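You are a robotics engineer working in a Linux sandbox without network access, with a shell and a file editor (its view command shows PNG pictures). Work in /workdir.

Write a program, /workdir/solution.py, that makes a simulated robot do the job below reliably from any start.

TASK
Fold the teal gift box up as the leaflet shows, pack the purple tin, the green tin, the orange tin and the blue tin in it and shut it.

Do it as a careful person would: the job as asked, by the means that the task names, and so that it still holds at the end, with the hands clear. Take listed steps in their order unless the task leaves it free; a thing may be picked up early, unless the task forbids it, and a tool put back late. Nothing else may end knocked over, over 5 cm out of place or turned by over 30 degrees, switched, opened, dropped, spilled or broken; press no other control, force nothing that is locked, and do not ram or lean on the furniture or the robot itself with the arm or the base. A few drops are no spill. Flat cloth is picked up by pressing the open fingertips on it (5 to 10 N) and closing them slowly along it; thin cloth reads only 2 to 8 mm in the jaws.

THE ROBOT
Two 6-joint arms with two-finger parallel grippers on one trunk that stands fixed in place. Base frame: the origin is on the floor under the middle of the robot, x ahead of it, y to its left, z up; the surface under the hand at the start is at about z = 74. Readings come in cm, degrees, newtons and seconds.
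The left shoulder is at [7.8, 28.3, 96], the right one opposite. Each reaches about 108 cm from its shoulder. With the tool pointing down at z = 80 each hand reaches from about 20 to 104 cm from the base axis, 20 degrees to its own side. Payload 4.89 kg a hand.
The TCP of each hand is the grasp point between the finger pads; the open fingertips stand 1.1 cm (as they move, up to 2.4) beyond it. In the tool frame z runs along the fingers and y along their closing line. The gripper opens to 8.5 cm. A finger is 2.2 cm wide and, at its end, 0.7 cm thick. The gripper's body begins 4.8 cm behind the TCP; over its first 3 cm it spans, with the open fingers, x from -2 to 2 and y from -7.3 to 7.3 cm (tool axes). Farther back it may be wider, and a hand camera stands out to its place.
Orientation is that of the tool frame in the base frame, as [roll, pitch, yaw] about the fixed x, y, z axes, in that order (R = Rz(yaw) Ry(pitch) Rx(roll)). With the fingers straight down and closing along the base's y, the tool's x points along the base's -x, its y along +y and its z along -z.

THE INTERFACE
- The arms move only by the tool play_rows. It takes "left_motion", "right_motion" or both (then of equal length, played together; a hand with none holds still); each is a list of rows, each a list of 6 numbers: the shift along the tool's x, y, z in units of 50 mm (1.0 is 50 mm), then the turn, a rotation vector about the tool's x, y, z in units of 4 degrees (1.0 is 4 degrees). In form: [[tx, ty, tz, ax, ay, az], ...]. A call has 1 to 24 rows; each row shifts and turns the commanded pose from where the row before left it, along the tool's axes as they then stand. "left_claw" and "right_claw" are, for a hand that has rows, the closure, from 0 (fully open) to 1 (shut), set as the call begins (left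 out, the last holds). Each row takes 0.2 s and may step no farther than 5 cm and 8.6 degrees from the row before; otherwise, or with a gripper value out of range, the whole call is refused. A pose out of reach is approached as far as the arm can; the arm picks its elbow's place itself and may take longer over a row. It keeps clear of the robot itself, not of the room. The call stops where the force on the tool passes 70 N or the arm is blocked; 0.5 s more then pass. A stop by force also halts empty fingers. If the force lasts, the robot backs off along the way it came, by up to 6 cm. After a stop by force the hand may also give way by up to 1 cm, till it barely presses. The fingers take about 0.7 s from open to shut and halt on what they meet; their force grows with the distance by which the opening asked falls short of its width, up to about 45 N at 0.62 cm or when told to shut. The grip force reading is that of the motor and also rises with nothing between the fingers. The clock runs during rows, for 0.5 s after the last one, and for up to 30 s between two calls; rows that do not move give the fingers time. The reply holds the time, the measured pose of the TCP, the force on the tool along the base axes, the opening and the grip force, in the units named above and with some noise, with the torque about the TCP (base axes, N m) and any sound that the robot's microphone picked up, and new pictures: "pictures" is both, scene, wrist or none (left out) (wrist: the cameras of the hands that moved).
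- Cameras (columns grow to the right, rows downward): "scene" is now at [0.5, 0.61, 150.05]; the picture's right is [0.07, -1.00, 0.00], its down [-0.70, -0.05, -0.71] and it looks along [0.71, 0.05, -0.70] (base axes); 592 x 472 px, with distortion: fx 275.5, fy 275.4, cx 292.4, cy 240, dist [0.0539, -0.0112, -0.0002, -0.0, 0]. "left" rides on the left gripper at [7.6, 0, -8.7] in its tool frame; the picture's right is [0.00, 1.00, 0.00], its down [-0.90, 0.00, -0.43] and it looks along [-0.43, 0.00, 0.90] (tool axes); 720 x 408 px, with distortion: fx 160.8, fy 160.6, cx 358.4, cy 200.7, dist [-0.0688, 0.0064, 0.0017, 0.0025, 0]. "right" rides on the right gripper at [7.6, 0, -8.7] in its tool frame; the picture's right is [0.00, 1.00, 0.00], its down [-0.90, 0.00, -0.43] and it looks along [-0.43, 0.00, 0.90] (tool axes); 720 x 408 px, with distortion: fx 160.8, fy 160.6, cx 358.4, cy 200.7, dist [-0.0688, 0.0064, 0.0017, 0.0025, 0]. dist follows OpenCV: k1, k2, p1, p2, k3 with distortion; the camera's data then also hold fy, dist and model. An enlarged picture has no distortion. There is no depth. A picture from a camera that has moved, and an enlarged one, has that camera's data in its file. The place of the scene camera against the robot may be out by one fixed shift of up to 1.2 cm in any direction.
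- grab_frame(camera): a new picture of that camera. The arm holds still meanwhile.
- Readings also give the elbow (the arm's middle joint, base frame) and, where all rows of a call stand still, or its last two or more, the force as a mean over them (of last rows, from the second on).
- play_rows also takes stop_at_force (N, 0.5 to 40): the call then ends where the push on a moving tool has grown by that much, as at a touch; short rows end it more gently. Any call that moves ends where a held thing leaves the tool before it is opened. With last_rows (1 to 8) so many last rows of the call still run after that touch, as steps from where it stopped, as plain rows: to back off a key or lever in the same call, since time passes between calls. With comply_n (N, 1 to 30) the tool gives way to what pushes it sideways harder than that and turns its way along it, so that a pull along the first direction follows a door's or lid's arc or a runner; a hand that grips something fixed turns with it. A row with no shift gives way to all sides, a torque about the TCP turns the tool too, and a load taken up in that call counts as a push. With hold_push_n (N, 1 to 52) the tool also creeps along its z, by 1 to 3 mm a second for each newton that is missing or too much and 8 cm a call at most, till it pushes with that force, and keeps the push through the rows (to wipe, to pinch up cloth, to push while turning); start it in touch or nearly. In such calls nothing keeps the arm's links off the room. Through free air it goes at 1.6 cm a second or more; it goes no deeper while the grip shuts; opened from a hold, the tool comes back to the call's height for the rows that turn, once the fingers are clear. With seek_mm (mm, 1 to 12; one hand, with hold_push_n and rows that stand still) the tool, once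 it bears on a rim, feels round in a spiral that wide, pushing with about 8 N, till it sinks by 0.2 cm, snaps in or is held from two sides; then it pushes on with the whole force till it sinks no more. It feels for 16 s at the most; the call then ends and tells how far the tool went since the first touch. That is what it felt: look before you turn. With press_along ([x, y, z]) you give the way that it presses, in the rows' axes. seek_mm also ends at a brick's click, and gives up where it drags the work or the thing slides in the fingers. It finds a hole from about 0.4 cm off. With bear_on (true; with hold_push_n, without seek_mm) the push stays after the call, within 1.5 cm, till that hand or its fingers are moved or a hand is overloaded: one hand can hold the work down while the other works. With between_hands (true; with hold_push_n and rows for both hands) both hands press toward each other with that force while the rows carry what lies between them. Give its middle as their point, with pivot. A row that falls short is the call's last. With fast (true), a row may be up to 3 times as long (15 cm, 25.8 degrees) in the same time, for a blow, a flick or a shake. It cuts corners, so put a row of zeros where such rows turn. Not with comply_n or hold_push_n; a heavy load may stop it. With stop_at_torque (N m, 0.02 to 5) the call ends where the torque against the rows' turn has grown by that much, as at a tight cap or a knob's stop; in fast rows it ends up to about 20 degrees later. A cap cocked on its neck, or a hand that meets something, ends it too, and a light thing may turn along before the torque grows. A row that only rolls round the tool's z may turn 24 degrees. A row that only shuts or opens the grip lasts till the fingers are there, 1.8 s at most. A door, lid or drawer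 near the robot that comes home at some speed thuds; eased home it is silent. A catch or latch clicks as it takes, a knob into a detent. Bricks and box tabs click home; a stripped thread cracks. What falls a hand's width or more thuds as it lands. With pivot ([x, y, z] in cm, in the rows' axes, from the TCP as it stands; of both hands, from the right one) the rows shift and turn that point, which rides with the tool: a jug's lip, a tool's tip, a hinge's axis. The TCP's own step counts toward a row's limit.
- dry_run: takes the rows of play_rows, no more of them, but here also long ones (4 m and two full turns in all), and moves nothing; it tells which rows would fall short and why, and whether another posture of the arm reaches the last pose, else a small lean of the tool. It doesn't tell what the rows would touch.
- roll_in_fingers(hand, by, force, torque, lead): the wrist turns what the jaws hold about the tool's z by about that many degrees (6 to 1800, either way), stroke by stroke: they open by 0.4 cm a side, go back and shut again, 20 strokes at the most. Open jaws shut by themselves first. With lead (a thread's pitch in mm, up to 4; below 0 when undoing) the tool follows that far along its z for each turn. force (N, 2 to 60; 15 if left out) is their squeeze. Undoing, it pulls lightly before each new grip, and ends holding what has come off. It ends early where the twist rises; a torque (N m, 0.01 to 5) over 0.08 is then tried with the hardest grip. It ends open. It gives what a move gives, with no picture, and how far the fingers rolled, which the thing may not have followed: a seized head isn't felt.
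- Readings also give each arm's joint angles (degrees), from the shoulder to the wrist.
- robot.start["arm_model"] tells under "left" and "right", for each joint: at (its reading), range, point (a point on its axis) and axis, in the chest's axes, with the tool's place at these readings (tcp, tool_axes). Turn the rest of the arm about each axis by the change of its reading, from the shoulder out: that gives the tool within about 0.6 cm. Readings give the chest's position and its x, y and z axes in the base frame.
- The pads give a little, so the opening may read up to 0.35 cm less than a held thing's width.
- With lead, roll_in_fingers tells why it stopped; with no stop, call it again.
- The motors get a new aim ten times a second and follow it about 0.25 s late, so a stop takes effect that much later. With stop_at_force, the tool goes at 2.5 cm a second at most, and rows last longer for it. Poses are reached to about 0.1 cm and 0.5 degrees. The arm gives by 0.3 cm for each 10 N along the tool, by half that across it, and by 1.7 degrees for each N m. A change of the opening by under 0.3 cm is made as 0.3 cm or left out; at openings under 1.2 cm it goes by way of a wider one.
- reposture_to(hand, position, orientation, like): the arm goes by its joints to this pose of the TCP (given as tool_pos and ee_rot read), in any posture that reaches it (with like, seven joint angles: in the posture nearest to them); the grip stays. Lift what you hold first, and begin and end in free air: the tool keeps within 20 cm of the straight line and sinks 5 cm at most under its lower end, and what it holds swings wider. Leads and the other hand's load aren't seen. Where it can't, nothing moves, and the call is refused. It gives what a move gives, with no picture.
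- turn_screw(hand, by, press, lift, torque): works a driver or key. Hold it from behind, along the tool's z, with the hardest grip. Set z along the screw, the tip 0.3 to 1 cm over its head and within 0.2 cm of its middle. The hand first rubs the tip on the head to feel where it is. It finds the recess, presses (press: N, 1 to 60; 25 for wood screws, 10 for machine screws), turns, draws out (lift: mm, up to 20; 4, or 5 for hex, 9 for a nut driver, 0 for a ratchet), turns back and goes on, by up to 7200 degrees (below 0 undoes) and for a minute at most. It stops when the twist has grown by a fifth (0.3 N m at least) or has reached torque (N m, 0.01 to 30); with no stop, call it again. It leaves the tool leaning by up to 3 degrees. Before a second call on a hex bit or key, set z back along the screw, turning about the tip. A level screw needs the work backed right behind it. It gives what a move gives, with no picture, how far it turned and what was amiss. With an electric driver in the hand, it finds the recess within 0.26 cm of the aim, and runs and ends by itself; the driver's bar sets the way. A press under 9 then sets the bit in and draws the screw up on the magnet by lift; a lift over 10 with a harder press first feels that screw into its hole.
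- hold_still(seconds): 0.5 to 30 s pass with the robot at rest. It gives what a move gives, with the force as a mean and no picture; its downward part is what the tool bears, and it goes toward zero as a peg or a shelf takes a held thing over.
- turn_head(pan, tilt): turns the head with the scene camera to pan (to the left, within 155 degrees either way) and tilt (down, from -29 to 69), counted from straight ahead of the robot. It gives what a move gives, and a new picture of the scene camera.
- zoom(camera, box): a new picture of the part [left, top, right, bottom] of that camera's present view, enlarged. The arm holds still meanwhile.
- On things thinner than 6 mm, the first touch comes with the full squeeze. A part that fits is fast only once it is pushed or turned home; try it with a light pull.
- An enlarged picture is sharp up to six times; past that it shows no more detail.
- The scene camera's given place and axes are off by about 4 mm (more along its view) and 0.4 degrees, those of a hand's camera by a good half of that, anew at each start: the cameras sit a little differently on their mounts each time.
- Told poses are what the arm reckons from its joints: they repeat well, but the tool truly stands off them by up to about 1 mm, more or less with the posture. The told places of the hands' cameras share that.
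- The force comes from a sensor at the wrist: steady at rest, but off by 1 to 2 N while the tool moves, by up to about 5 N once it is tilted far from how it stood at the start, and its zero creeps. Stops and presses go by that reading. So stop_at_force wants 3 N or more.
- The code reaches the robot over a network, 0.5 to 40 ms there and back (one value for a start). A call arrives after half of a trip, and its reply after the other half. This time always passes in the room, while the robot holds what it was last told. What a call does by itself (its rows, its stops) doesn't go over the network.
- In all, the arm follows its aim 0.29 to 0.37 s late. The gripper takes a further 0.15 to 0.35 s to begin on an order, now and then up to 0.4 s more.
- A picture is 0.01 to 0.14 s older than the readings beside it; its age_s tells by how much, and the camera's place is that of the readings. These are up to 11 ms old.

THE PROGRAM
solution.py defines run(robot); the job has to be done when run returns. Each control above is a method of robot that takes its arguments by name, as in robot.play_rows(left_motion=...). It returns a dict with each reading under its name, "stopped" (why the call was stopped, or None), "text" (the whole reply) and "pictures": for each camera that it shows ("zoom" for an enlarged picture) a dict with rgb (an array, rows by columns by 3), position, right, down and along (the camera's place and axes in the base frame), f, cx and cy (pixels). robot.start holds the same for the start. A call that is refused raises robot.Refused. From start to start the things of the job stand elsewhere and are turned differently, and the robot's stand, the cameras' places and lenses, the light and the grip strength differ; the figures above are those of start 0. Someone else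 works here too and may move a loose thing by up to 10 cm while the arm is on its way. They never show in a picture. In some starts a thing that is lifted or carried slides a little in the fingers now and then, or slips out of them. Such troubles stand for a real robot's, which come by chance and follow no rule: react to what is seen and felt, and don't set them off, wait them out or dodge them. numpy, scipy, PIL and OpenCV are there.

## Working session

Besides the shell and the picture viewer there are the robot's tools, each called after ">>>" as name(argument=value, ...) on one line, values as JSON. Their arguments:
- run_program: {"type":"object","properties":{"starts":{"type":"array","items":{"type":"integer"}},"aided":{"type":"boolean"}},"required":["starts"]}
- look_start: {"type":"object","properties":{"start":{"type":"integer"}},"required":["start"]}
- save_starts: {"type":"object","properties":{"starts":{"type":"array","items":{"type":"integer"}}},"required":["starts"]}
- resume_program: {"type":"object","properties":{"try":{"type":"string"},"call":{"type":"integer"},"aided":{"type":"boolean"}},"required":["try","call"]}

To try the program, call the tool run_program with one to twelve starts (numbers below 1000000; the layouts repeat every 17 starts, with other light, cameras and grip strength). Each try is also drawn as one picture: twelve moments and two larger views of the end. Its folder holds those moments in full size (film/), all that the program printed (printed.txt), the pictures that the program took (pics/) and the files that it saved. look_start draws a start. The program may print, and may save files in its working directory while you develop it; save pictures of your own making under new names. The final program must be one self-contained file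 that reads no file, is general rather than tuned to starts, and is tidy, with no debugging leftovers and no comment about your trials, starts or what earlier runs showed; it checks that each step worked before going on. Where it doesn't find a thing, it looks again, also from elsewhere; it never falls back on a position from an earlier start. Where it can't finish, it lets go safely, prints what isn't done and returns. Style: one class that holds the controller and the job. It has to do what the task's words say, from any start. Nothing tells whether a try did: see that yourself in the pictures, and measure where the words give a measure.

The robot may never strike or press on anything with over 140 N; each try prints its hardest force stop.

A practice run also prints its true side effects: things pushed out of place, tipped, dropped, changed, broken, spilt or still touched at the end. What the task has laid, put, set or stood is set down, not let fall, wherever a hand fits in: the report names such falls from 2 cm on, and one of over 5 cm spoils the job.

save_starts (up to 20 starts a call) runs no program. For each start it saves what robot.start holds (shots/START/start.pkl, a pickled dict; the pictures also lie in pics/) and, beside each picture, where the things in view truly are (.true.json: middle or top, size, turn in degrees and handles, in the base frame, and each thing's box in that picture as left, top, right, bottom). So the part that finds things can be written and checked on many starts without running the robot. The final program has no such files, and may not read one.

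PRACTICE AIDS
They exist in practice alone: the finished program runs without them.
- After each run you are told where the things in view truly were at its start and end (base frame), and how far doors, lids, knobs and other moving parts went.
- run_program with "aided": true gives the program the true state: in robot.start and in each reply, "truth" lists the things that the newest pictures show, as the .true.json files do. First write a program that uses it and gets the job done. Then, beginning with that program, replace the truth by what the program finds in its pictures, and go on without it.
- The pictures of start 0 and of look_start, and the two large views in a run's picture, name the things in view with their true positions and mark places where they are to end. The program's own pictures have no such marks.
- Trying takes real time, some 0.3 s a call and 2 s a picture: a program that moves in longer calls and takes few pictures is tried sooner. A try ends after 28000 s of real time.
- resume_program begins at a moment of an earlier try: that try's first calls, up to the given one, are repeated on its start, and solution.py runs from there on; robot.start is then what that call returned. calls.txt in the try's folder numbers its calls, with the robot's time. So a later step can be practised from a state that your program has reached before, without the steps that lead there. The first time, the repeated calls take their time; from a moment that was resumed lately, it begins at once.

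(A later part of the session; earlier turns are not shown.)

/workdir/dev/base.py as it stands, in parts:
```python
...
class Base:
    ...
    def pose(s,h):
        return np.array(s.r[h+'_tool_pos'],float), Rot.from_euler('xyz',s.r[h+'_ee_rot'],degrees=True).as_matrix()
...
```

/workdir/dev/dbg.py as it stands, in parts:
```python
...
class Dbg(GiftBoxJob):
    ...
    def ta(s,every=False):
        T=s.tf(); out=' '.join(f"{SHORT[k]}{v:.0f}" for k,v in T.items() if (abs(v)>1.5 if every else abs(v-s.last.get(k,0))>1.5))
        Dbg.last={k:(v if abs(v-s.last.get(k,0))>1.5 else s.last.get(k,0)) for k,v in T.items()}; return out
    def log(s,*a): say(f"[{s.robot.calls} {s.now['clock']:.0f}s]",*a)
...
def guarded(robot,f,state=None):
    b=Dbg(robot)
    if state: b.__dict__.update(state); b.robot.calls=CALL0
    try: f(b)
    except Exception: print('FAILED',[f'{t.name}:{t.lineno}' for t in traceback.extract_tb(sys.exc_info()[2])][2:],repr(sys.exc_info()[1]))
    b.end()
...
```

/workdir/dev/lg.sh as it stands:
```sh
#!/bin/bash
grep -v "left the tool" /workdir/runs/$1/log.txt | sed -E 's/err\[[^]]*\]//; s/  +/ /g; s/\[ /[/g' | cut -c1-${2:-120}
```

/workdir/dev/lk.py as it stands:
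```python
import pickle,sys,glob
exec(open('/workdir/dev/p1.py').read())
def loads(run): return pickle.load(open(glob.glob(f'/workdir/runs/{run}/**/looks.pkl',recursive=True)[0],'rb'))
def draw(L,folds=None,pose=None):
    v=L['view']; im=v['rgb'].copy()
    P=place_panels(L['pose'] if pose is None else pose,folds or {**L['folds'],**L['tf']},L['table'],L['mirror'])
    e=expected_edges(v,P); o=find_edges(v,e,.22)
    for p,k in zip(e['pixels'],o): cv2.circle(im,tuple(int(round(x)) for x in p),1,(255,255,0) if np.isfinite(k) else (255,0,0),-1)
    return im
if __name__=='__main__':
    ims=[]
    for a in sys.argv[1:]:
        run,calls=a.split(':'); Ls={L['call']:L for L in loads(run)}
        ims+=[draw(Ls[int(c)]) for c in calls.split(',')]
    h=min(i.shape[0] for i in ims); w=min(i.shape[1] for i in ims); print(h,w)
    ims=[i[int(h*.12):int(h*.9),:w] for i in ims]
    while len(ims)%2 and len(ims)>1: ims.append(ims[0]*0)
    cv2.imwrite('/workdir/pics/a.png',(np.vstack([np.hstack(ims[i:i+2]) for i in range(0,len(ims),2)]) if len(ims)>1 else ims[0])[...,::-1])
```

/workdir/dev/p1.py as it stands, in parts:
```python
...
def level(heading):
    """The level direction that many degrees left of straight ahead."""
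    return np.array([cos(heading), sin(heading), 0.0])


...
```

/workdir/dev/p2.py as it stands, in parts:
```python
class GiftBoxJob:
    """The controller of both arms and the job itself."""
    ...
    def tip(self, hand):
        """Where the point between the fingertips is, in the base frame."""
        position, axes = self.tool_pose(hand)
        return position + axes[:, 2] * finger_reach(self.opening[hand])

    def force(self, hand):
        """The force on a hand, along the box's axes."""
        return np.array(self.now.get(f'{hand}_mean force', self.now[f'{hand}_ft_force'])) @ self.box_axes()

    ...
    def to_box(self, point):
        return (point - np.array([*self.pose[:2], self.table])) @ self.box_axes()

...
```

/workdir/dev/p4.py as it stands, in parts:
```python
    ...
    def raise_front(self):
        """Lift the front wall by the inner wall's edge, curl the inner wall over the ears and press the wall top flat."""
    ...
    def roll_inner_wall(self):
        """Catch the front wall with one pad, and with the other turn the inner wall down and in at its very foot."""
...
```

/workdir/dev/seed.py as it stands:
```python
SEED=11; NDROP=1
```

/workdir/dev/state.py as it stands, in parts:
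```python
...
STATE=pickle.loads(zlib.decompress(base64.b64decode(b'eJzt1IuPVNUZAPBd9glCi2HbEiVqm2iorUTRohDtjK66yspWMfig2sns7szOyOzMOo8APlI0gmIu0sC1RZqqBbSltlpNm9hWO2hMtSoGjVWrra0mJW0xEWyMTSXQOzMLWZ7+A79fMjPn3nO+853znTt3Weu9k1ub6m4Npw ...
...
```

>>> run_program(starts=[19,29,21,28,31,33], aided=true)

```text
start 19: the program ran to its end; ended at 988 s after 511 calls; force stops 0; side effects: none; picture: runs/076_start19/film.png
truly, at the start (base frame, cm): teal gift box middle [74.0, -7.3, 74.1], turned -22.0 degrees; purple tin middle [88.2, -24.9, 75.1], turned -138.0 degrees; teal gift box inside top [74.0, -7.1, 74.3], turned -22.0 degrees; green tin middle [65.0, 29.0, 75.1], turned 8.0 degrees; orange tin middle [77.4, -37.9, 75.1], turned -88.0 degrees; blue tin middle [74.0, 30.8, 75.1], turned 146.0 degrees; teal gift box inner wall middle [68.0, -21.9, 74.1], turned to 0.0 degrees (shut 90.0, open 0.0); teal gift box wall top middle [68.9, -19.6, 74.1], turned to 0.0 degrees (shut 90.0, open 0.0); teal gift box left front ear middle [60.3, -13.6, 74.1], turned to -0.0 degrees (shut 90.0, open 0.0); teal gift box front wall middle [69.9, -17.3, 74.1], turned to -0.0 degrees (shut 90.0, open 0.0); teal gift box left lid wing middle [73.4, 16.1, 74.1], turned to 0.0 degrees (shut 90.0, open 0.0); teal gift box left back ear middle [68.5, 6.6, 74.1], turned to 0.0 degrees (shut 90.0, open 0.0); teal gift box right front ear middle [79.3, -21.4, 74.1], turned to -0.0 degrees (shut 90.0, open 0.0); teal gift box lid middle [81.9, 12.3, 74.1], turned to 0.0 degrees (shut 90.0, open 0.0); teal gift box lid flap middle [85.6, 21.4, 74.1], turned to 0.0 degrees (shut 90.0, open 0.0); teal gift box left side middle [64.4, -3.4, 74.1], turned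 to 0.0 degrees (shut 90.0, open 0.0)
truly, at the end (base frame, cm): teal gift box middle [71.4, -7.1, 74.1], turned -2.0 degrees; purple tin middle [74.4, -10.4, 75.4], turned -107.0 degrees; teal gift box inside top [71.4, -6.9, 74.3], turned -2.0 degrees; green tin middle [74.6, -4.0, 75.4], turned 21.0 degrees; orange tin middle [67.9, -10.0, 75.4], turned -126.0 degrees; blue tin middle [68.3, -3.4, 75.4], turned 124.0 degrees
truly, parts that move: teal gift box inner wall turns from 90 (shut) to 0 (open) degrees: 0 at the start, 0 to 108.8 on the way, 88.8 at the end; teal gift box wall top turns from 90 (shut) to 0 (open) degrees: 0 at the start, 0 to 94 on the way, 90.2 at the end; teal gift box left front ear turns from 90 (shut) to 0 (open) degrees: -0 at the start, -18.6 to 161.4 on the way, 89.5 at the end; teal gift box front wall turns from 90 (shut) to 0 (open) degrees: -0 at the start, -0.2 to 92.9 on the way, 89.3 at the end; teal gift box left lid wing turns from 90 (shut) to 0 (open) degrees: 0 at the start, 0 to 161.3 on the way, 93.5 at the end; teal gift box left back ear turns from 90 (shut) to 0 (open) degrees: 0 at the start, -18.6 to 149.7 on the way, 89.4 at the end; teal gift box right front ear turns from 90 (shut) to 0 (open) degrees: -0 at the start, -20.4 to 159.2 on the way, 89.5 at the end; teal gift box lid turns from 90 (shut) to 0 (open) degrees: 0 at the start, -4 to 95.1 on the way, 95.1 at the end
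The box is folded, packed and shut.
nS90 fS90 nFe90 fFe90 FW89 WT90 IW89 nBe89 fBe84 nW94 fW95 fl84 BW87 lid95

start 29: the program ran to its end; ended at 1128 s after 590 calls; force stops 0; side effects: none; picture: runs/076_start29/film.png
truly, at the start (base frame, cm): teal gift box middle [76.9, -22.6, 74.1], turned -2.0 degrees; purple tin middle [64.5, -40.5, 75.1], turned 178.0 degrees; teal gift box inside top [76.9, -22.4, 74.3], turned -2.0 degrees; green tin middle [85.1, 28.3, 75.1], turned -171.0 degrees; orange tin middle [88.0, -47.3, 75.1], turned 124.0 degrees; blue tin middle [68.3, 15.5, 75.1], turned -41.0 degrees; teal gift box lid flap middle [77.9, 8.4, 74.1], turned to 0.0 degrees (shut 90.0, open 0.0); teal gift box left lid wing middle [68.2, -0.9, 74.1], turned to 0.0 degrees (shut 90.0, open 0.0); teal gift box lid middle [77.6, -1.5, 74.1], turned to 0.0 degrees (shut 90.0, open 0.0); teal gift box left front ear middle [66.3, -33.3, 74.1], turned to -0.0 degrees (shut 90.0, open 0.0); teal gift box inner wall middle [76.5, -38.4, 74.1], turned to 0.0 degrees (shut 90.0, open 0.0); teal gift box right lid wing middle [86.9, -1.5, 74.1], turned to 0.0 degrees (shut 90.0, open 0.0); teal gift box wall top middle [76.5, -35.9, 74.1], turned to -0.0 degrees (shut 90.0, open 0.0); teal gift box left back ear middle [67.0, -11.5, 74.1], turned to 0.0 degrees (shut 90.0, open 0.0); teal gift box front wall middle [76.6, -33.4, 74.1], turned to -0.0 degrees (shut 90.0, open 0.0); teal gift box left side middle [66.6, -22.3, 74.1], turned to 0.0 degrees (shut 90.0, open 0.0)
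truly, at the end (base frame, cm): teal gift box middle [76.4, -6.9, 74.1], turned 1.0 degrees; purple tin middle [79.4, -9.9, 75.4], turned 4.0 degrees; teal gift box inside top [76.4, -6.7, 74.3], turned 1.0 degrees; green tin middle [79.5, -3.4, 75.4], turned 118.0 degrees; orange tin middle [73.3, -9.9, 75.4], turned -127.0 degrees; blue tin middle [73.2, -3.8, 75.4], turned -30.0 degrees
truly, parts that move: teal gift box lid flap turns from 90 (shut) to 0 (open) degrees: 0 at the start, 0 to 95.9 on the way, 84.5 at the end; teal gift box left lid wing turns from 90 (shut) to 0 (open) degrees: 0 at the start, 0 to 160 on the way, 91.9 at the end; teal gift box lid turns from 90 (shut) to 0 (open) degrees: 0 at the start, -2.8 to 95.1 on the way, 95.1 at the end; teal gift box left front ear turns from 90 (shut) to 0 (open) degrees: -0 at the start, -11.9 to 160.5 on the way, 89.5 at the end; teal gift box inner wall turns from 90 (shut) to 0 (open) degrees: 0 at the start, 0 to 109.6 on the way, 90.4 at the end; teal gift box right lid wing turns from 90 (shut) to 0 (open) degrees: 0 at the start, 0 to 163.2 on the way, 96.5 at the end; teal gift box wall top turns from 90 (shut) to 0 (open) degrees: -0 at the start, -0 to 93.6 on the way, 88.7 at the end; teal gift box left back ear turns from 90 (shut) to 0 (open) degrees: 0 at the start, -11.8 to 151 on the way, 89.4 at the end
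pack_tins: the tins can't all be packed
The box is folded, packed and shut.
nS90 fS90 nFe90 fFe90 FW89 WT89 IW90 nBe89 fBe85 nW92 fW96 fl84 BW87 lid95

start 21: the program ran to its end; ended at 959 s after 475 calls; force stops 0; side effects: wj tin blue was dropped, not set down; blue tin was let fall 6 cm into its place; picture: runs/076_start21/film.png
truly, at the start (base frame, cm): teal gift box middle [77.3, -8.7, 74.1], turned -1.0 degrees; purple tin middle [77.5, -34.3, 75.1], turned -49.0 degrees; teal gift box inside top [77.3, -8.5, 74.3], turned -1.0 degrees; green tin middle [66.2, 30.1, 75.1], turned 141.0 degrees; orange tin middle [91.8, -32.4, 75.1], turned -51.0 degrees; blue tin middle [75.7, 42.9, 75.1], turned -109.0 degrees; teal gift box left lid wing middle [68.4, 12.9, 74.1], turned to 0.0 degrees (shut 90.0, open 0.0); teal gift box lid flap middle [78.0, 22.3, 74.1], turned to 0.0 degrees (shut 90.0, open 0.0); teal gift box lid middle [77.8, 12.4, 74.1], turned to 0.0 degrees (shut 90.0, open 0.0); teal gift box left back ear middle [67.2, 2.3, 74.1], turned to 0.0 degrees (shut 90.0, open 0.0); teal gift box left front ear middle [66.8, -19.5, 74.1], turned to -0.0 degrees (shut 90.0, open 0.0); teal gift box inner wall middle [77.0, -24.5, 74.1], turned to 0.0 degrees (shut 90.0, open 0.0); teal gift box back wall middle [77.5, 2.1, 74.1], turned to -0.0 degrees (shut 90.0, open 0.0); teal gift box wall top middle [77.0, -22.0, 74.1], turned to 0.0 degrees (shut 90.0, open 0.0); teal gift box right lid wing middle [87.1, 12.5, 74.1], turned to 0.0 degrees (shut 90.0, open 0.0); teal gift box front wall middle [77.1, -19.5, 74.1], turned to -0.0 degrees (shut 90.0, open 0.0)
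truly, at the end (base frame, cm): teal gift box middle [71.3, -7.0, 74.1], turned -1.0 degrees; purple tin middle [74.3, -10.1, 75.4], turned 79.0 degrees; teal gift box inside top [71.3, -6.8, 74.3], turned -1.0 degrees; green tin middle [74.6, -3.4, 75.4], turned 27.0 degrees; orange tin middle [67.8, -10.1, 75.4], turned 65.0 degrees; blue tin middle [68.4, -3.9, 75.4], turned -165.0 degrees
truly, parts that move: teal gift box left lid wing turns from 90 (shut) to 0 (open) degrees: 0 at the start, 0 to 157 on the way, 91.9 at the end; teal gift box lid flap turns from 90 (shut) to 0 (open) degrees: 0 at the start, 0 to 96.4 on the way, 84.5 at the end; teal gift box lid turns from 90 (shut) to 0 (open) degrees: 0 at the start, -2.5 to 95.1 on the way, 95.1 at the end; teal gift box left back ear turns from 90 (shut) to 0 (open) degrees: 0 at the start, -13.9 to 150.5 on the way, 89.4 at the end; teal gift box left front ear turns from 90 (shut) to 0 (open) degrees: -0 at the start, -13.9 to 160.8 on the way, 89.5 at the end; teal gift box inner wall turns from 90 (shut) to 0 (open) degrees: 0 at the start, 0 to 110 on the way, 89.2 at the end; teal gift box back wall turns from 90 (shut) to 0 (open) degrees: -0 at the start, -0.3 to 87.2 on the way, 87.2 at the end; teal gift box wall top turns from 90 (shut) to 0 (open) degrees: 0 at the start, 0 to 97.2 on the way, 89.8 at the end
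The box is folded, packed and shut.
nS90 fS90 nFe90 fFe90 FW89 WT90 IW89 nBe89 fBe84 nW92 fW96 fl84 BW87 lid95

start 28: the program ran to its end; ended at 1048 s after 520 calls; force stops 0; side effects: purple tin was let fall 4 cm into its place; orange tin was let fall 4 cm into its place; picture: runs/076_start28/film.png
truly, at the start (base frame, cm): teal gift box middle [78.5, -9.0, 74.1], turned 14.0 degrees; purple tin middle [81.8, -32.9, 75.1], turned 172.0 degrees; teal gift box inside top [78.4, -8.9, 74.3], turned 14.0 degrees; green tin middle [71.9, 29.6, 75.1], turned 26.0 degrees; orange tin middle [73.7, -35.8, 75.1], turned 120.0 degrees; blue tin middle [88.8, 32.5, 75.1], turned 161.0 degrees; teal gift box left front ear middle [71.2, -22.3, 74.1], turned to -0.0 degrees (shut 90.0, open 0.0); teal gift box left side middle [68.5, -11.6, 74.1], turned to 0.0 degrees (shut 90.0, open 0.0); teal gift box left lid wing middle [64.1, 9.4, 74.1], turned to 0.0 degrees (shut 90.0, open 0.0); teal gift box front wall middle [81.2, -19.5, 74.1], turned to -0.0 degrees (shut 90.0, open 0.0); teal gift box wall top middle [81.8, -21.9, 74.1], turned to 0.0 degrees (shut 90.0, open 0.0); teal gift box left back ear middle [65.8, -1.2, 74.1], turned to 0.0 degrees (shut 90.0, open 0.0); teal gift box inner wall middle [82.4, -24.3, 74.1], turned to 0.0 degrees (shut 90.0, open 0.0); teal gift box lid flap middle [70.7, 21.0, 74.1], turned to 0.0 degrees (shut 90.0, open 0.0); teal gift box lid middle [73.2, 11.4, 74.1], turned to 0.0 degrees (shut 90.0, open 0.0); teal gift box back wall middle [75.8, 1.5, 74.1], turned to -0.0 degrees (shut 90.0, open 0.0)
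truly, at the end (base frame, cm): teal gift box middle [76.3, -7.1, 74.1], turned 2.0 degrees; purple tin middle [79.2, -11.2, 75.4], turned -36.0 degrees; teal gift box inside top [76.3, -6.9, 74.3], turned 2.0 degrees; green tin middle [73.2, -10.1, 75.4], turned 35.0 degrees; orange tin middle [79.3, -3.5, 75.4], turned 166.0 degrees; blue tin middle [73.0, -4.0, 75.4], turned 113.0 degrees
truly, parts that move: teal gift box left front ear turns from 90 (shut) to 0 (open) degrees: -0 at the start, -14.6 to 160.4 on the way, 89.5 at the end; teal gift box left side turns from 90 (shut) to 0 (open) degrees: 0 at the start, 0 to 141.3 on the way, 89.6 at the end; teal gift box left lid wing turns from 90 (shut) to 0 (open) degrees: 0 at the start, 0 to 159.6 on the way, 92.6 at the end; teal gift box front wall turns from 90 (shut) to 0 (open) degrees: -0 at the start, -0.2 to 92.4 on the way, 89.3 at the end; teal gift box wall top turns from 90 (shut) to 0 (open) degrees: 0 at the start, 0 to 94.3 on the way, 89.8 at the end; teal gift box left back ear turns from 90 (shut) to 0 (open) degrees: 0 at the start, -14.5 to 149.9 on the way, 89.4 at the end; teal gift box inner wall turns from 90 (shut) to 0 (open) degrees: 0 at the start, 0 to 108.3 on the way, 89.3 at the end; teal gift box lid flap turns from 90 (shut) to 0 (open) degrees: 0 at the start, 0 to 97.5 on the way, 84.5 at the end
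The box is folded, packed and shut.
nS90 fS91 nFe90 fFe90 FW89 WT90 IW89 nBe89 fBe86 nW93 fW95 fl84 BW87 lid95

start 31: the program ran to its end; ended at 855 s after 417 calls; force stops 0; side effects: none; picture: runs/076_start31/film.png
truly, at the start (base frame, cm): teal gift box middle [75.7, 4.3, 74.1], turned 177.0 degrees; purple tin middle [92.6, -24.8, 75.1], turned -34.0 degrees; teal gift box inside top [75.7, 4.1, 74.3], turned 177.0 degrees; green tin middle [82.5, 43.5, 75.1], turned -1.0 degrees; orange tin middle [67.3, -34.9, 75.1], turned 80.0 degrees; blue tin middle [69.4, 31.8, 75.1], turned -151.0 degrees; teal gift box right lid wing middle [65.4, -16.6, 74.1], turned to 0.0 degrees (shut 90.0, open 0.0); teal gift box inner wall middle [76.5, 20.1, 74.1], turned to 0.0 degrees (shut 90.0, open 0.0); teal gift box right front ear middle [66.0, 15.8, 74.1], turned to -0.0 degrees (shut 90.0, open 0.0); teal gift box wall top middle [76.4, 17.6, 74.1], turned to -0.0 degrees (shut 90.0, open 0.0); teal gift box lid middle [74.7, -16.8, 74.1], turned to 0.0 degrees (shut 90.0, open 0.0); teal gift box right back ear middle [64.9, -6.0, 74.1], turned to 0.0 degrees (shut 90.0, open 0.0); teal gift box lid flap middle [74.3, -26.6, 74.1], turned to 0.0 degrees (shut 90.0, open 0.0); teal gift box front wall middle [76.2, 15.1, 74.1], turned to -0.0 degrees (shut 90.0, open 0.0); teal gift box back wall middle [75.2, -6.5, 74.1], turned to -0.0 degrees (shut 90.0, open 0.0); teal gift box left lid wing middle [84.1, -17.5, 74.1], turned to 0.0 degrees (shut 90.0, open 0.0)
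truly, at the end (base frame, cm): teal gift box middle [71.5, 7.0, 74.1], turned 180.0 degrees; purple tin middle [75.7, 4.6, 75.4], turned -150.0 degrees; teal gift box inside top [71.5, 6.9, 74.3], turned 180.0 degrees; green tin middle [74.6, 10.1, 75.4], turned 2.0 degrees; orange tin middle [68.0, 3.5, 75.4], turned 0.0 degrees; blue tin middle [68.0, 10.1, 75.4], turned -146.0 degrees
truly, parts that move: teal gift box right lid wing turns from 90 (shut) to 0 (open) degrees: 0 at the start, 0 to 164.8 on the way, 97.1 at the end; teal gift box inner wall turns from 90 (shut) to 0 (open) degrees: 0 at the start, 0 to 108.2 on the way, 89.5 at the end; teal gift box right front ear turns from 90 (shut) to 0 (open) degrees: -0 at the start, -11.9 to 161.7 on the way, 89.5 at the end; teal gift box wall top turns from 90 (shut) to 0 (open) degrees: -0 at the start, -0 to 94.1 on the way, 91.1 at the end; teal gift box lid turns from 90 (shut) to 0 (open) degrees: 0 at the start, -2.3 to 95.1 on the way, 95.1 at the end; teal gift box right back ear turns from 90 (shut) to 0 (open) degrees: 0 at the start, -11.9 to 151.3 on the way, 89.4 at the end; teal gift box lid flap turns from 90 (shut) to 0 (open) degrees: 0 at the start, 0 to 96.1 on the way, 82.6 at the end; teal gift box front wall turns from 90 (shut) to 0 (open) degrees: -0 at the start, -0.2 to 93.2 on the way, 89.4 at the end
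The box is folded, packed and shut.
nS90 fS89 nFe90 fFe90 FW89 WT91 IW90 nBe89 fBe84 nW97 fW98 fl83 BW87 lid95

start 33: the program ran to its end; ended at 1161 s after 644 calls; force stops 0; side effects: none; picture: runs/076_start33/film.png
truly, at the start (base frame, cm): teal gift box middle [72.5, 7.2, 74.1], turned 86.0 degrees; purple tin middle [65.1, -11.7, 75.1], turned 47.0 degrees; teal gift box inside top [72.4, 7.2, 74.3], turned 86.0 degrees; green tin middle [89.9, 27.4, 75.1], turned 61.0 degrees; orange tin middle [57.3, -17.6, 75.1], turned 119.0 degrees; blue tin middle [104.9, 23.8, 75.1], turned 132.0 degrees; teal gift box right lid wing middle [51.9, 18.2, 74.1], turned to 0.0 degrees (shut 90.0, open 0.0); teal gift box right back ear middle [62.6, 18.3, 74.1], turned to 0.0 degrees (shut 90.0, open 0.0); teal gift box left back ear middle [61.0, -2.2, 74.1], turned to 0.0 degrees (shut 90.0, open 0.0); teal gift box left side middle [71.7, -3.1, 74.1], turned to 0.0 degrees (shut 90.0, open 0.0); teal gift box lid middle [51.5, 8.9, 74.1], turned to -0.0 degrees (shut 90.0, open 0.0); teal gift box lid flap middle [41.7, 9.6, 74.1], turned to 0.0 degrees (shut 90.0, open 0.0); teal gift box left lid wing middle [50.5, -0.5, 74.1], turned to 0.0 degrees (shut 90.0, open 0.0); teal gift box left front ear middle [82.7, -3.9, 74.1], turned to -0.0 degrees (shut 90.0, open 0.0); teal gift box back wall middle [61.7, 8.0, 74.1], turned to -0.0 degrees (shut 90.0, open 0.0); teal gift box right side middle [73.3, 17.5, 74.1], turned to 0.0 degrees (shut 90.0, open 0.0)
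truly, at the end (base frame, cm): teal gift box middle [66.0, 7.6, 74.1], turned 136.0 degrees; purple tin middle [48.1, -29.8, 75.1], turned 36.0 degrees; teal gift box inside top [65.9, 7.4, 74.3], turned 136.0 degrees; green tin middle [89.9, 27.4, 75.1], turned 61.0 degrees; orange tin middle [39.5, -27.0, 75.1], turned 117.0 degrees; blue tin middle [104.9, 23.8, 75.1], turned 132.0 degrees
truly, parts that move: teal gift box right lid wing turns from 90 (shut) to 0 (open) degrees: 0 at the start, 0 to 0.3 on the way, 0.1 at the end; teal gift box right back ear turns from 90 (shut) to 0 (open) degrees: 0 at the start, -24.6 to 0.7 on the way, -10.1 at the end; teal gift box left back ear turns from 90 (shut) to 0 (open) degrees: 0 at the start, -7.4 to 0.5 on the way, -0.4 at the end; teal gift box left side turns from 90 (shut) to 0 (open) degrees: 0 at the start, 0 to 138 on the way, 81.9 at the end; teal gift box lid turns from 90 (shut) to 0 (open) degrees: -0 at the start, -0.8 to 0.1 on the way, -0.2 at the end; teal gift box lid flap turns from 90 (shut) to 0 (open) degrees: 0 at the start, 0 to 0.1 on the way, 0.1 at the end; teal gift box left lid wing turns from 90 (shut) to 0 (open) degrees: 0 at the start, 0 to 0.1 on the way, 0 at the end; teal gift box left front ear turns from 90 (shut) to 0 (open) degrees: -0 at the start, -7.5 to 160.9 on the way, 87.7 at the end
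fold_tray: the inner wall's tabs don't click home
fold_tray: the inner wall's tabs don't click home
fold_tray: the inner wall's tabs don't click home
fold_tray: the inner wall's tabs don't click home
Not done: folding the sides and the front, folding the back ears, creasing the lid's wings and flap, raising the back wall, packing the tins, shutting the lid.
nS86 fS82 nFe89 fFe88 FW50 WT24 IW67 nBe-10
```

```bash
cd /workdir/dev; ./lg.sh 076_start33 150 | grep -v "tin \|examine\|pick\|grip" | sed -n 1,50p; ./lg.sh 076_start21 130 | grep -A12 "DROP blue"
```

```text
[17 36s] << survey True
[57 100s] look [72.51 7.10 175.61] s0.91 
[64 100s] slide [-7.80 -0.10 49.64]
[72 121s] look [70.23 7.21 191.45] s0.90 
[79 121s] slide [-5.51 -0.21 33.80]
[86 140s] look [67.81 7.30 207.36] s0.89 
[93 140s] slide [-3.10 -0.30 17.89]
[100 160s] look [65.34 7.26 222.88] s0.89 
[107 160s] slide [-0.63 -0.26 2.37]
[114 176s] look [64.74 7.00 225.37] s0.87 
[126 192s] look [64.75 7.03 225.37] s0.84 
[131 206s] crack felt -0.21 F [10.71 -2.11 3.48]
[140 230s] look [64.75 7.14 225.69] s0.83 fS83/82
[145 244s] crack felt -0.09 F [-13.39 -1.11 3.71]
[156 269s] look [65.00 6.96 225.08] s0.78 nS84/86 nFe0/-11 nBe0/-11
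[162 286s] look [64.99 6.97 225.16] s0.80 nFe0/-11 fFe94/92 nBe0/-11
[168 302s] look [65.00 6.98 225.20] s0.82 nFe95/92 nBe0/-11
[174 316s] crack felt -0.04 F [-2.14 -9.28 5.87]
[199 372s] look [65.12 7.11 225.47] s0.71 FW71/50 WT39/23 IW36/66 nBe0/-10
[221 407s] look [65.18 7.17 225.52] s0.70 FW69/50 WT54/23 IW21/66 nBe0/-10
[243 448s] look [65.21 7.17 225.51] s0.69 FW70/50 WT54/24 IW21/66 nBe0/-10
[265 488s] look [65.22 7.18 225.53] s0.69 FW70/50 WT54/24 IW20/66 nBe0/-10
[287 528s] look [65.24 7.17 225.49] s0.68 FW70/50 WT54/24 IW21/66 nBe0/-10
[287 528s] TROUBLE ['fold_tray:1310', 'fold_front:1299'] RuntimeError("the inner wall's tabs don't click home")
[293 544s] look [65.05 7.04 225.43] s0.73 FW69/50 WT54/24 IW21/66 nBe0/-10
[309 561s] look [65.09 7.05 225.42] s0.65 FW69/50 WT54/23 IW22/66 nBe0/-10
[331 596s] look [65.28 7.24 225.67] s0.69 FW71/50 WT54/23 IW19/67 nBe0/-10
[351 633s] look [65.46 7.35 225.65] s0.68 FW71/50 WT54/23 IW19/67 nBe0/-10
[371 670s] look [65.47 7.32 225.60] s0.68 FW71/50 WT54/24 IW18/67 nBe0/-10
[393 708s] look [65.51 7.33 225.61] s0.69 FW71/50 WT54/23 IW19/67 nBe0/-10
[415 747s] look [65.53 7.32 225.65] s0.68 FW72/51 WT54/24 IW18/67 nBe0/-10
[415 747s] TROUBLE ['fold_tray:1310', 'fold_front:1299'] RuntimeError("the inner wall's tabs don't click home")
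[421 762s] look [65.33 7.12 225.52] s0.73 FW70/50 WT54/24 IW19/67 nBe0/-10
[437 778s] look [65.35 7.13 225.55] s0.80 WT54/23 IW19/67 nBe0/-10
[459 812s] look [65.60 7.34 225.65] s0.68 FW71/51 WT54/23 IW19/67 nBe0/-10
[475 848s] look [65.72 7.41 225.66] s0.70 FW70/51 WT63/23 IW42/67 nBe0/-10
[495 880s] look [65.77 7.43 225.69] s0.71 FW70/51 WT63/23 IW42/67 nBe0/-10
[513 919s] look [65.82 7.42 225.67] s0.71 FW70/51 WT63/23 IW42/67 nBe0/-10
[531 951s] look [65.85 7.42 225.70] s0.72 FW70/51 WT63/23 IW42/67 nBe0/-10
[531 951s] TROUBLE ['fold_tray:1310', 'fold_front:1299'] RuntimeError("the inner wall's tabs don't click home")
[537 965s] look [65.62 7.25 225.68] s0.77 FW69/50 WT63/23 IW42/67 nBe0/-10
[553 980s] look [65.65 7.27 225.68] s0.68 FW69/50 WT63/23 IW42/67 nBe0/-10
[569 1012s] look [65.84 7.43 225.69] s0.72 FW70/51 WT63/23 IW42/67 nBe0/-10
[587 1047s] look [65.95 7.51 225.73] s0.72 FW70/51 WT63/23 IW42/67 nBe0/-10
[605 1082s] look [66.05 7.56 225.74] s0.71 FW70/51 WT63/23 IW42/67 nBe0/-10
[621 1114s] look [66.11 7.57 225.76] s0.71 FW70/51 WT63/23 IW42/67 nBe0/-10
[639 1149s] look [66.14 7.55 225.78] s0.70 FW70/51 WT63/24 IW42/67 nBe0/-10
[639 1149s] TROUBLE ['fold_tray:1310', 'fold_front:1299'] RuntimeError("the inner wall's tabs don't click home")
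[644 1160s] << fold_tray False
[644 1160s] scores ps0.42 ps0.58 gs0.82 os0.74 bs0.72 gs0.84 os0.74 bs0.78 gs0.85 os0.74 bs0.77 gs0.84 os0.74 bs0.78 gs0.84 os0.74 bs0.77 ps0.21 gs0.8
[422 845s] DROP blue from [-3.14 6.64 6.95] to [-2.83 6.11 1.33] True
[424 845s] look [71.27 -7.19 88.36] s0.87 
[430 852s] examine blue (array([-3.15, 6.39, 0.27]), array([0.00, 0.00, 1.00])) err [-0.30 0.28 0.04]
[434 862s] pick blue [68.30 -0.72] ('left', np.float64(15.0)) 4.56
[441 880s] look [71.17 -7.19 88.77] s0.88 
[448 887s] examine blue (array([11.93, 38.72, 0.00]), array([0.00, 0.00, 1.00])) err [-0.37 0.16 0.07]
[452 896s] pick blue [83.93 31.26] ('left', np.float64(15.0)) 4.56
[459 914s] look [71.17 -7.19 88.76] s0.89 
[459 914s] << pack_tins True
[460 914s] look [71.15 -7.18 88.83] s0.88 fl47/49 BW20/21 lid-2/-2
[464 924s] look [71.17 -7.17 88.88] s0.89 
[475 959s] look [71.10 -7.07 89.08] s0.86 fl88/84 BW84/87 lid97/95
[475 959s] << shut_lid True
```

```bash
cd /workdir/dev; sed -n 169,200p ../runs/076_start33/calls.txt | tr '\n' ';'; grep -n "STOP" ../runs/076_start33/log.txt | head -20; python3 lk.py 076_start33:168,199,221,437
```

```text
169 305.6 s play_rows;170 307.5 s play_rows;171 310.4 s play_rows;172 312.5 s play_rows;173 313.9 s play_rows;174 316.0 s play_rows;175 319.3 s play_rows;176 320.8 s play_rows;177 326.3 s play_rows;178 327.4 s play_rows;179 331.4 s play_rows;180 335.0 s hold_still;181 336.8 s play_rows;182 341.1 s play_rows;183 344.4 s play_rows;184 346.3 s play_rows;185 348.0 s play_rows;186 350.2 s play_rows;187 352.3 s play_rows;188 354.6 s play_rows;189 356.2 s play_rows;190 358.1 s play_rows;191 359.3 s play_rows;192 361.0 s play_rows;193 362.7 s play_rows;194 364.9 s play_rows;195 366.4 s play_rows;196 367.9 s play_rows;197 369.0 s play_rows;198 371.7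 s play_rows;199 371.7 s zoom;200 376.6 s play_rows;27:   STOP 189 row 4 (left hand): the held thing left the tool; th
29:   STOP 206 row 5 (left hand): the held thing left the tool; th
31:   STOP 228 row 6 (left hand): the held thing left the tool; th
33:   STOP 250 row 5 (left hand): the held thing left the tool; th
35:   STOP 272 row 5 (left hand): the held thing left the tool; th
38:   STOP 289 row 2 (right hand): the held thing left the tool; t
41:   STOP 316 row 7 (left hand): the held thing left the tool; th
45:   STOP 378 row 7 (left hand): the held thing left the tool; th
47:   STOP 400 row 4 (left hand): the held thing left the tool; th
50:   STOP 417 row 2 (right hand): the held thing left the tool; t
53:   STOP 444 row 6 (left hand): the held thing left the tool; th
57:   STOP 502 row 6 (left hand): the held thing left the tool; th
61:   STOP 533 row 2 (right hand): the held thing left the tool; t
65:   STOP 576 row 7 (left hand): the held thing left the tool; th
67:   STOP 594 row 6 (left hand): the held thing left the tool; th
70:   STOP 629 row 4 (left hand): the held thing left the tool; th
73:   STOP 641 row 2 (right hand): the held thing left the tool; t
476 592
```

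View /workdir/pics/a.png

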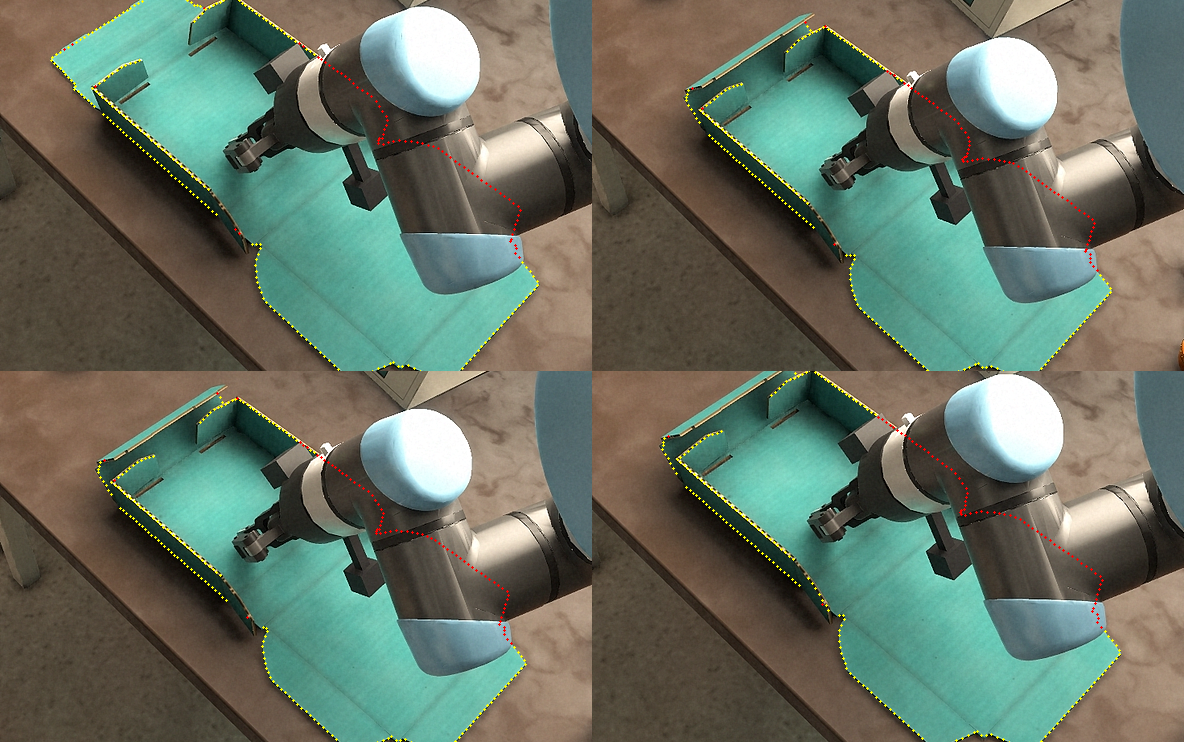

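```bash
cd /workdir/dev; python3 st.py 076_start33 168; cat > r.py <<'E'
def run(robot):
    def f(b):
        b.verbose=('raise_front','roll_inner_wall','press_tabs_home')
        pl=b.play
        def play(**a): return pl(**a,pictures='scene')
        b.play=play
        b.raise_front(); b.log('raised',b.ta(True)); r=b.roll_inner_wall(); b.log('rolled',r,b.ta(True))
    guarded(robot,f,STATE)
E
./mk.sh p1.py p2.py p3.py p4.py dbg.py state.py r.py
```

```text
(no output)
```

>>> resume_program(try="076_start33", call=168, aided=true)

```text
start 33: the program ran to its end; ended at 373 s after 32 calls; force stops 0; side effects: wj box is still touched; picture: runs/077_start33/film.png
truly, at the start (base frame, cm): teal gift box middle [72.5, 7.2, 74.1], turned 86.0 degrees; purple tin middle [65.1, -11.7, 75.1], turned 47.0 degrees; teal gift box inside top [72.4, 7.2, 74.3], turned 86.0 degrees; green tin middle [89.9, 27.4, 75.1], turned 61.0 degrees; orange tin middle [57.3, -17.6, 75.1], turned 119.0 degrees; blue tin middle [104.9, 23.8, 75.1], turned 132.0 degrees; teal gift box right lid wing middle [51.9, 18.2, 74.1], turned to 0.0 degrees (shut 90.0, open 0.0); teal gift box right back ear middle [62.6, 18.3, 74.1], turned to 0.0 degrees (shut 90.0, open 0.0); teal gift box left back ear middle [61.0, -2.2, 74.1], turned to 0.0 degrees (shut 90.0, open 0.0); teal gift box left side middle [71.7, -3.1, 74.1], turned to 0.0 degrees (shut 90.0, open 0.0); teal gift box lid middle [51.5, 8.9, 74.1], turned to -0.0 degrees (shut 90.0, open 0.0); teal gift box lid flap middle [41.7, 9.6, 74.1], turned to 0.0 degrees (shut 90.0, open 0.0); teal gift box left lid wing middle [50.5, -0.5, 74.1], turned to 0.0 degrees (shut 90.0, open 0.0); teal gift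 box left front ear middle [82.7, -3.9, 74.1], turned to -0.0 degrees (shut 90.0, open 0.0); teal gift box back wall middle [61.7, 8.0, 74.1], turned to -0.0 degrees (shut 90.0, open 0.0); teal gift box right side middle [73.3, 17.5, 74.1], turned to 0.0 degrees (shut 90.0, open 0.0)
truly, at the end (base frame, cm): teal gift box middle [65.0, 7.1, 74.1], turned 135.0 degrees; purple tin middle [48.1, -29.8, 75.1], turned 36.0 degrees; teal gift box inside top [64.9, 7.0, 74.3], turned 135.0 degrees; green tin middle [89.9, 27.4, 75.1], turned 61.0 degrees; orange tin middle [39.5, -27.0, 75.1], turned 117.0 degrees; blue tin middle [104.9, 23.8, 75.1], turned 132.0 degrees; teal gift box back wall middle [57.4, -0.5, 74.2], turned to 0.6 degrees (shut 90.0, open 0.0); teal gift box wall top middle [70.9, 13.1, 78.6], turned to 71.4 degrees (shut 90.0, open 0.0); teal gift box inner wall middle [70.6, 12.8, 76.5], turned to 107.2 degrees (shut 90.0, open 0.0); teal gift box front wall middle [71.1, 13.3, 76.3], turned to 89.7 degrees (shut 90.0, open 0.0); teal gift box left back ear middle [63.3, -6.3, 76.3], turned to -0.8 degrees (shut 90.0, open 0.0); teal gift box right back ear middle [51.3, 5.6, 76.3], turned to -10.5 degrees (shut 90.0, open 0.0); teal gift box left front ear middle [74.8, 9.2, 76.4], turned to 89.6 degrees (shut 90.0, open 0.0); teal gift box right front ear middle [67.0, 16.9, 76.4], turned to 89.6 degrees (shut 90.0, open 0.0); teal gift box right side middle [59.2, 12.9, 76.3], turned to 88.2 degrees (shut 90.0, open 0.0); teal gift box left side middle [70.9, 1.3, 76.3], turned to 88.2 degrees (shut 90.0, open 0.0)
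truly, parts that move: teal gift box right lid wing turns from 90 (shut) to 0 (open) degrees: 0 at the start, 0 to 0.3 on the way, 0.2 at the end; teal gift box right back ear turns from 90 (shut) to 0 (open) degrees: 0 at the start, -24.6 to 0.7 on the way, -10.5 at the end; teal gift box left back ear turns from 90 (shut) to 0 (open) degrees: 0 at the start, -7.4 to 0.5 on the way, -0.8 at the end; teal gift box left side turns from 90 (shut) to 0 (open) degrees: 0 at the start, 0 to 138 on the way, 88.2 at the end; teal gift box lid turns from 90 (shut) to 0 (open) degrees: -0 at the start, -0.5 to 0.1 on the way, -0.5 at the end; teal gift box lid flap turns from 90 (shut) to 0 (open) degrees: 0 at the start, 0 to 0.1 on the way, 0.1 at the end; teal gift box left lid wing turns from 90 (shut) to 0 (open) degrees: 0 at the start, 0 to 0.1 on the way, 0.1 at the end; teal gift box left front ear turns from 90 (shut) to 0 (open) degrees: -0 at the start, -7.5 to 160.9 on the way, 89.6 at the end
nS88 fS88 nFe90 fFe90 FW90 WT71 IW107 nBe-10
```

```bash
cd /workdir/dev; cat ../runs/077_start33/log.txt | sed -E 's/  +/ /g' | cut -c1-150
```

```text
[169 305s] l tip [ 0.11 -19.25 0.65] F [ 0.20 0.58 -0.05] w0.00 nS82 fS77 nFe92 fFe92 nBe-11
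[170 307s] l tip [ -0.03 -19.21 -0.00] F [-1.33 1.83 4.24] w0.00 
[171 310s] l tip [ -0.03 -18.45 -0.03] F [-1.48 -6.28 5.13] w0.00 
[172 312s] l tip [ -0.02 -18.33 0.00] F [ -1.20 -16.49 5.67] w0.00 
[173 314s] l tip [ -0.03 -16.63 3.53] F [-1.38 -8.61 5.46] w0.00 WT20 IW34
[173 314s] crack felt -0.02 F [-1.38 -8.61 5.46]
[177 325s] l tip [-0.02 -6.66 6.17] F [ 0.79 -2.09 3.84] w0.00 nFe121 fFe106 FW94 WT28 IW37
[178 329s] l tip [ 0.01 -8.15 5.05] F [-11.47 6.03 46.32] w0.00 fS80 nFe92 fFe88 FW84 WT41 IW57
[179 333s] held 3 F [-10.02 3.33 43.31] nS90 fS90 nFe89 FW75 WT93 IW15
[180 335s] raised nS86 fS82 nFe90 fFe91 FW50 WT46 IW30 nBe-10
[181 339s] l tip [ -0.05 -14.19 8.55] F [-1.06 0.35 0.30] w7.49 
[182 342s] l tip [-0.00 -6.68 6.09] F [-2.11 -2.84 -1.30] w7.52 FW81
[183 344s] l tip [ 0.04 -7.22 5.56] F [-1.19 -1.44 0.63] w5.87 nFe92
[184 346s] l tip [ 0.04 -7.65 5.03] F [-1.40 -1.34 -0.39] w4.21 FW85
[185 348s] l tip [ 0.06 -7.14 4.24] F [-0.85 -0.63 0.97] w4.18 fFe93 WT57 IW36
[186 350s] l tip [ 0.01 -6.90 3.29] F [ 0.30 -0.25 2.25] w4.21 fS86 FW88 WT69 IW46
 STOP 187 row 4 (left hand): the held thing left the tool; th
[189 355s] l tip [ 0.04 -6.91 1.70] F [ 0.36 -1.06 4.02] w4.28 fFe91 IW54
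[190 357s] l tip [ 0.06 -6.89 0.55] F [-0.45 -0.40 3.45] w4.07 WT76
[191 359s] l tip [ 0.03 -7.37 0.41] F [ 1.75 -1.15 0.50] w3.67 nFe89 fFe89 FW86 WT54 IW84
 STOP 192 row 4 (left hand): the held thing left the tool; th
[194 363s] l tip [ 0.03 -7.71 0.35] F [ 1.42 -0.28 0.10] w2.45 FW88 WT59 IW99
 STOP 195 row 4 (left hand): the held thing left the tool; th
[197 368s] l tip [ 0.04 -8.11 0.51] F [ 0.78 -1.34 0.20] w1.69 fS88 WT69 IW100
[198 370s] l tip [ 0.02 -8.45 0.52] F [ 2.72 -2.56 -1.84] w0.94 nS88 WT71 IW109
[199 372s] l tip [-0.04 -8.37 0.59] F [0.05 0.60 0.66] w4.54 IW107
[200 373s] rolled True nS88 fS88 nFe90 fFe90 FW90 WT71 IW107 nBe-10
[200 373s] scores 
[200 373s] end nS88 fS88 nFe90 fFe90 FW90 WT71 IW107 nBe-10
```

```bash
cd /workdir/dev; cat > r.py <<'E'
def run(robot):
    def f(b):
        b.pose[:2]+=OFF*level(b.pose[2])[:2]
        b.verbose=('raise_front','roll_inner_wall','press_tabs_home') if VERB else ()
        pl=b.play
        def play(**a): return pl(**a,pictures='scene' if b.to_box(b.tip(b.front_hand))[1]>-13 else 'none')
        b.play=play
        def wait(t):
            b.log('pressed',b.to_box(b.tip(b.front_hand)),b.force(b.front_hand),b.ta(True))
            for i in range(3):
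                GiftBoxJob.wait(b,t/3); b.robot.grab_frame(camera='scene'); b.log('wait',b.to_box(b.tip(b.front_hand)),b.force(b.front_hand),b.ta())
        b.wait=wait
        b.raise_front(); b.log('raised',b.ta(True)); r=b.roll_inner_wall(); b.log('rolled',r,b.ta(True))
    guarded(robot,f,STATE)
E
echo "OFF=0.3; VERB=0" > seed.py; ./mk.sh p1.py p2.py p3.py p4.py dbg.py state.py seed.py r.py
```

```text
(no output)
```

>>> resume_program(try="076_start33", call=168, aided=true)

```text
start 33: the program ran to its end; ended at 364 s after 31 calls; force stops 0; side effects: wj box is still touched; picture: runs/078_start33/film.png
truly, at the start (base frame, cm): teal gift box middle [72.5, 7.2, 74.1], turned 86.0 degrees; purple tin middle [65.1, -11.7, 75.1], turned 47.0 degrees; teal gift box inside top [72.4, 7.2, 74.3], turned 86.0 degrees; green tin middle [89.9, 27.4, 75.1], turned 61.0 degrees; orange tin middle [57.3, -17.6, 75.1], turned 119.0 degrees; blue tin middle [104.9, 23.8, 75.1], turned 132.0 degrees; teal gift box right lid wing middle [51.9, 18.2, 74.1], turned to 0.0 degrees (shut 90.0, open 0.0); teal gift box right back ear middle [62.6, 18.3, 74.1], turned to 0.0 degrees (shut 90.0, open 0.0); teal gift box left back ear middle [61.0, -2.2, 74.1], turned to 0.0 degrees (shut 90.0, open 0.0); teal gift box left side middle [71.7, -3.1, 74.1], turned to 0.0 degrees (shut 90.0, open 0.0); teal gift box lid middle [51.5, 8.9, 74.1], turned to -0.0 degrees (shut 90.0, open 0.0); teal gift box lid flap middle [41.7, 9.6, 74.1], turned to 0.0 degrees (shut 90.0, open 0.0); teal gift box left lid wing middle [50.5, -0.5, 74.1], turned to 0.0 degrees (shut 90.0, open 0.0); teal gift box left front ear middle [82.7, -3.9, 74.1], turned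 to -0.0 degrees (shut 90.0, open 0.0); teal gift box back wall middle [61.7, 8.0, 74.1], turned to -0.0 degrees (shut 90.0, open 0.0); teal gift box right side middle [73.3, 17.5, 74.1], turned to 0.0 degrees (shut 90.0, open 0.0)
truly, at the end (base frame, cm): teal gift box middle [65.1, 7.2, 74.1], turned 135.0 degrees; purple tin middle [48.1, -29.8, 75.1], turned 36.0 degrees; teal gift box inside top [65.0, 7.1, 74.3], turned 135.0 degrees; green tin middle [89.9, 27.4, 75.1], turned 61.0 degrees; orange tin middle [39.5, -27.0, 75.1], turned 117.0 degrees; teal gift box back wall middle [57.5, -0.5, 74.2], turned to 0.6 degrees (shut 90.0, open 0.0); teal gift box inner wall middle [72.4, 14.5, 79.8], turned to 62.8 degrees (shut 90.0, open 0.0); teal gift box wall top middle [73.2, 15.4, 77.8], turned to 15.1 degrees (shut 90.0, open 0.0); teal gift box front wall middle [72.2, 14.3, 75.8], turned to 50.8 degrees (shut 90.0, open 0.0); teal gift box left back ear middle [63.5, -6.4, 76.2], turned to -0.8 degrees (shut 90.0, open 0.0); teal gift box left front ear middle [75.1, 9.1, 76.7], turned to 88.0 degrees (shut 90.0, open 0.0); teal gift box right back ear middle [51.3, 5.8, 76.2], turned to -10.5 degrees (shut 90.0, open 0.0); teal gift box right front ear middle [67.0, 17.2, 76.6], turned to 88.0 degrees (shut 90.0, open 0.0); teal gift box right side middle [59.1, 13.1, 76.3], turned to 83.6 degrees (shut 90.0, open 0.0); teal gift box left side middle [71.1, 1.2, 76.3], turned to 81.9 degrees (shut 90.0, open 0.0); teal gift box lid middle [50.2, -7.8, 74.2], turned to -0.6 degrees (shut 90.0, open 0.0)
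truly, parts that move: teal gift box right lid wing turns from 90 (shut) to 0 (open) degrees: 0 at the start, 0 to 0.2 on the way, 0.2 at the end; teal gift box right back ear turns from 90 (shut) to 0 (open) degrees: 0 at the start, -10.6 to 0 on the way, -10.5 at the end; teal gift box left back ear turns from 90 (shut) to 0 (open) degrees: 0 at the start, -0.9 to 0 on the way, -0.8 at the end; teal gift box left side turns from 90 (shut) to 0 (open) degrees: 0 at the start, 0 to 83.5 on the way, 81.9 at the end; teal gift box lid turns from 90 (shut) to 0 (open) degrees: -0 at the start, -0.6 to -0 on the way, -0.6 at the end; teal gift box lid flap turns from 90 (shut) to 0 (open) degrees: 0 at the start, 0 to 0 on the way, 0 at the end; teal gift box left lid wing turns from 90 (shut) to 0 (open) degrees: 0 at the start, 0 to 0 on the way, 0 at the end; teal gift box left front ear turns from 90 (shut) to 0 (open) degrees: -0 at the start, -0 to 106.6 on the way, 88 at the end
nS84 fS82 nFe88 fFe88 FW51 WT15 IW63 nBe-10
```

```bash
cd /workdir/dev; ./lg.sh 078_start33 150; echo "OFF=-0.3; VERB=0" > seed.py; ./mk.sh p1.py p2.py p3.py p4.py dbg.py state.py seed.py r.py
```

```text
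[173 314s] crack felt 0.28 F [-1.36 -9.44 6.46]
[178 329s] pressed [0.01 -8.40 5.00] [-12.96 2.93 46.33] nS81 fS80 nFe92 fFe86 FW75 WT23 IW84 nBe-10
[180 330s] wait [0.02 -8.46 4.97] [-12.13 1.73 45.49] WT26 IW82
[182 332s] wait [0.03 -8.48 4.93] [-10.32 0.20 43.63] FW73 WT30 IW79
[184 334s] wait [0.04 -8.52 4.90] [-9.75 -0.89 42.74] fS82 nFe91 WT35 IW76
[185 336s] raised nS83 fS82 nFe91 fFe87 FW49 WT15 IW46 nBe-10
[199 364s] rolled False nS84 fS82 nFe88 fFe88 FW51 WT15 IW63 nBe-10
[199 364s] scores 
[199 364s] end nS84 fS82 nFe88 fFe88 FW51 WT15 IW63 nBe-10
```

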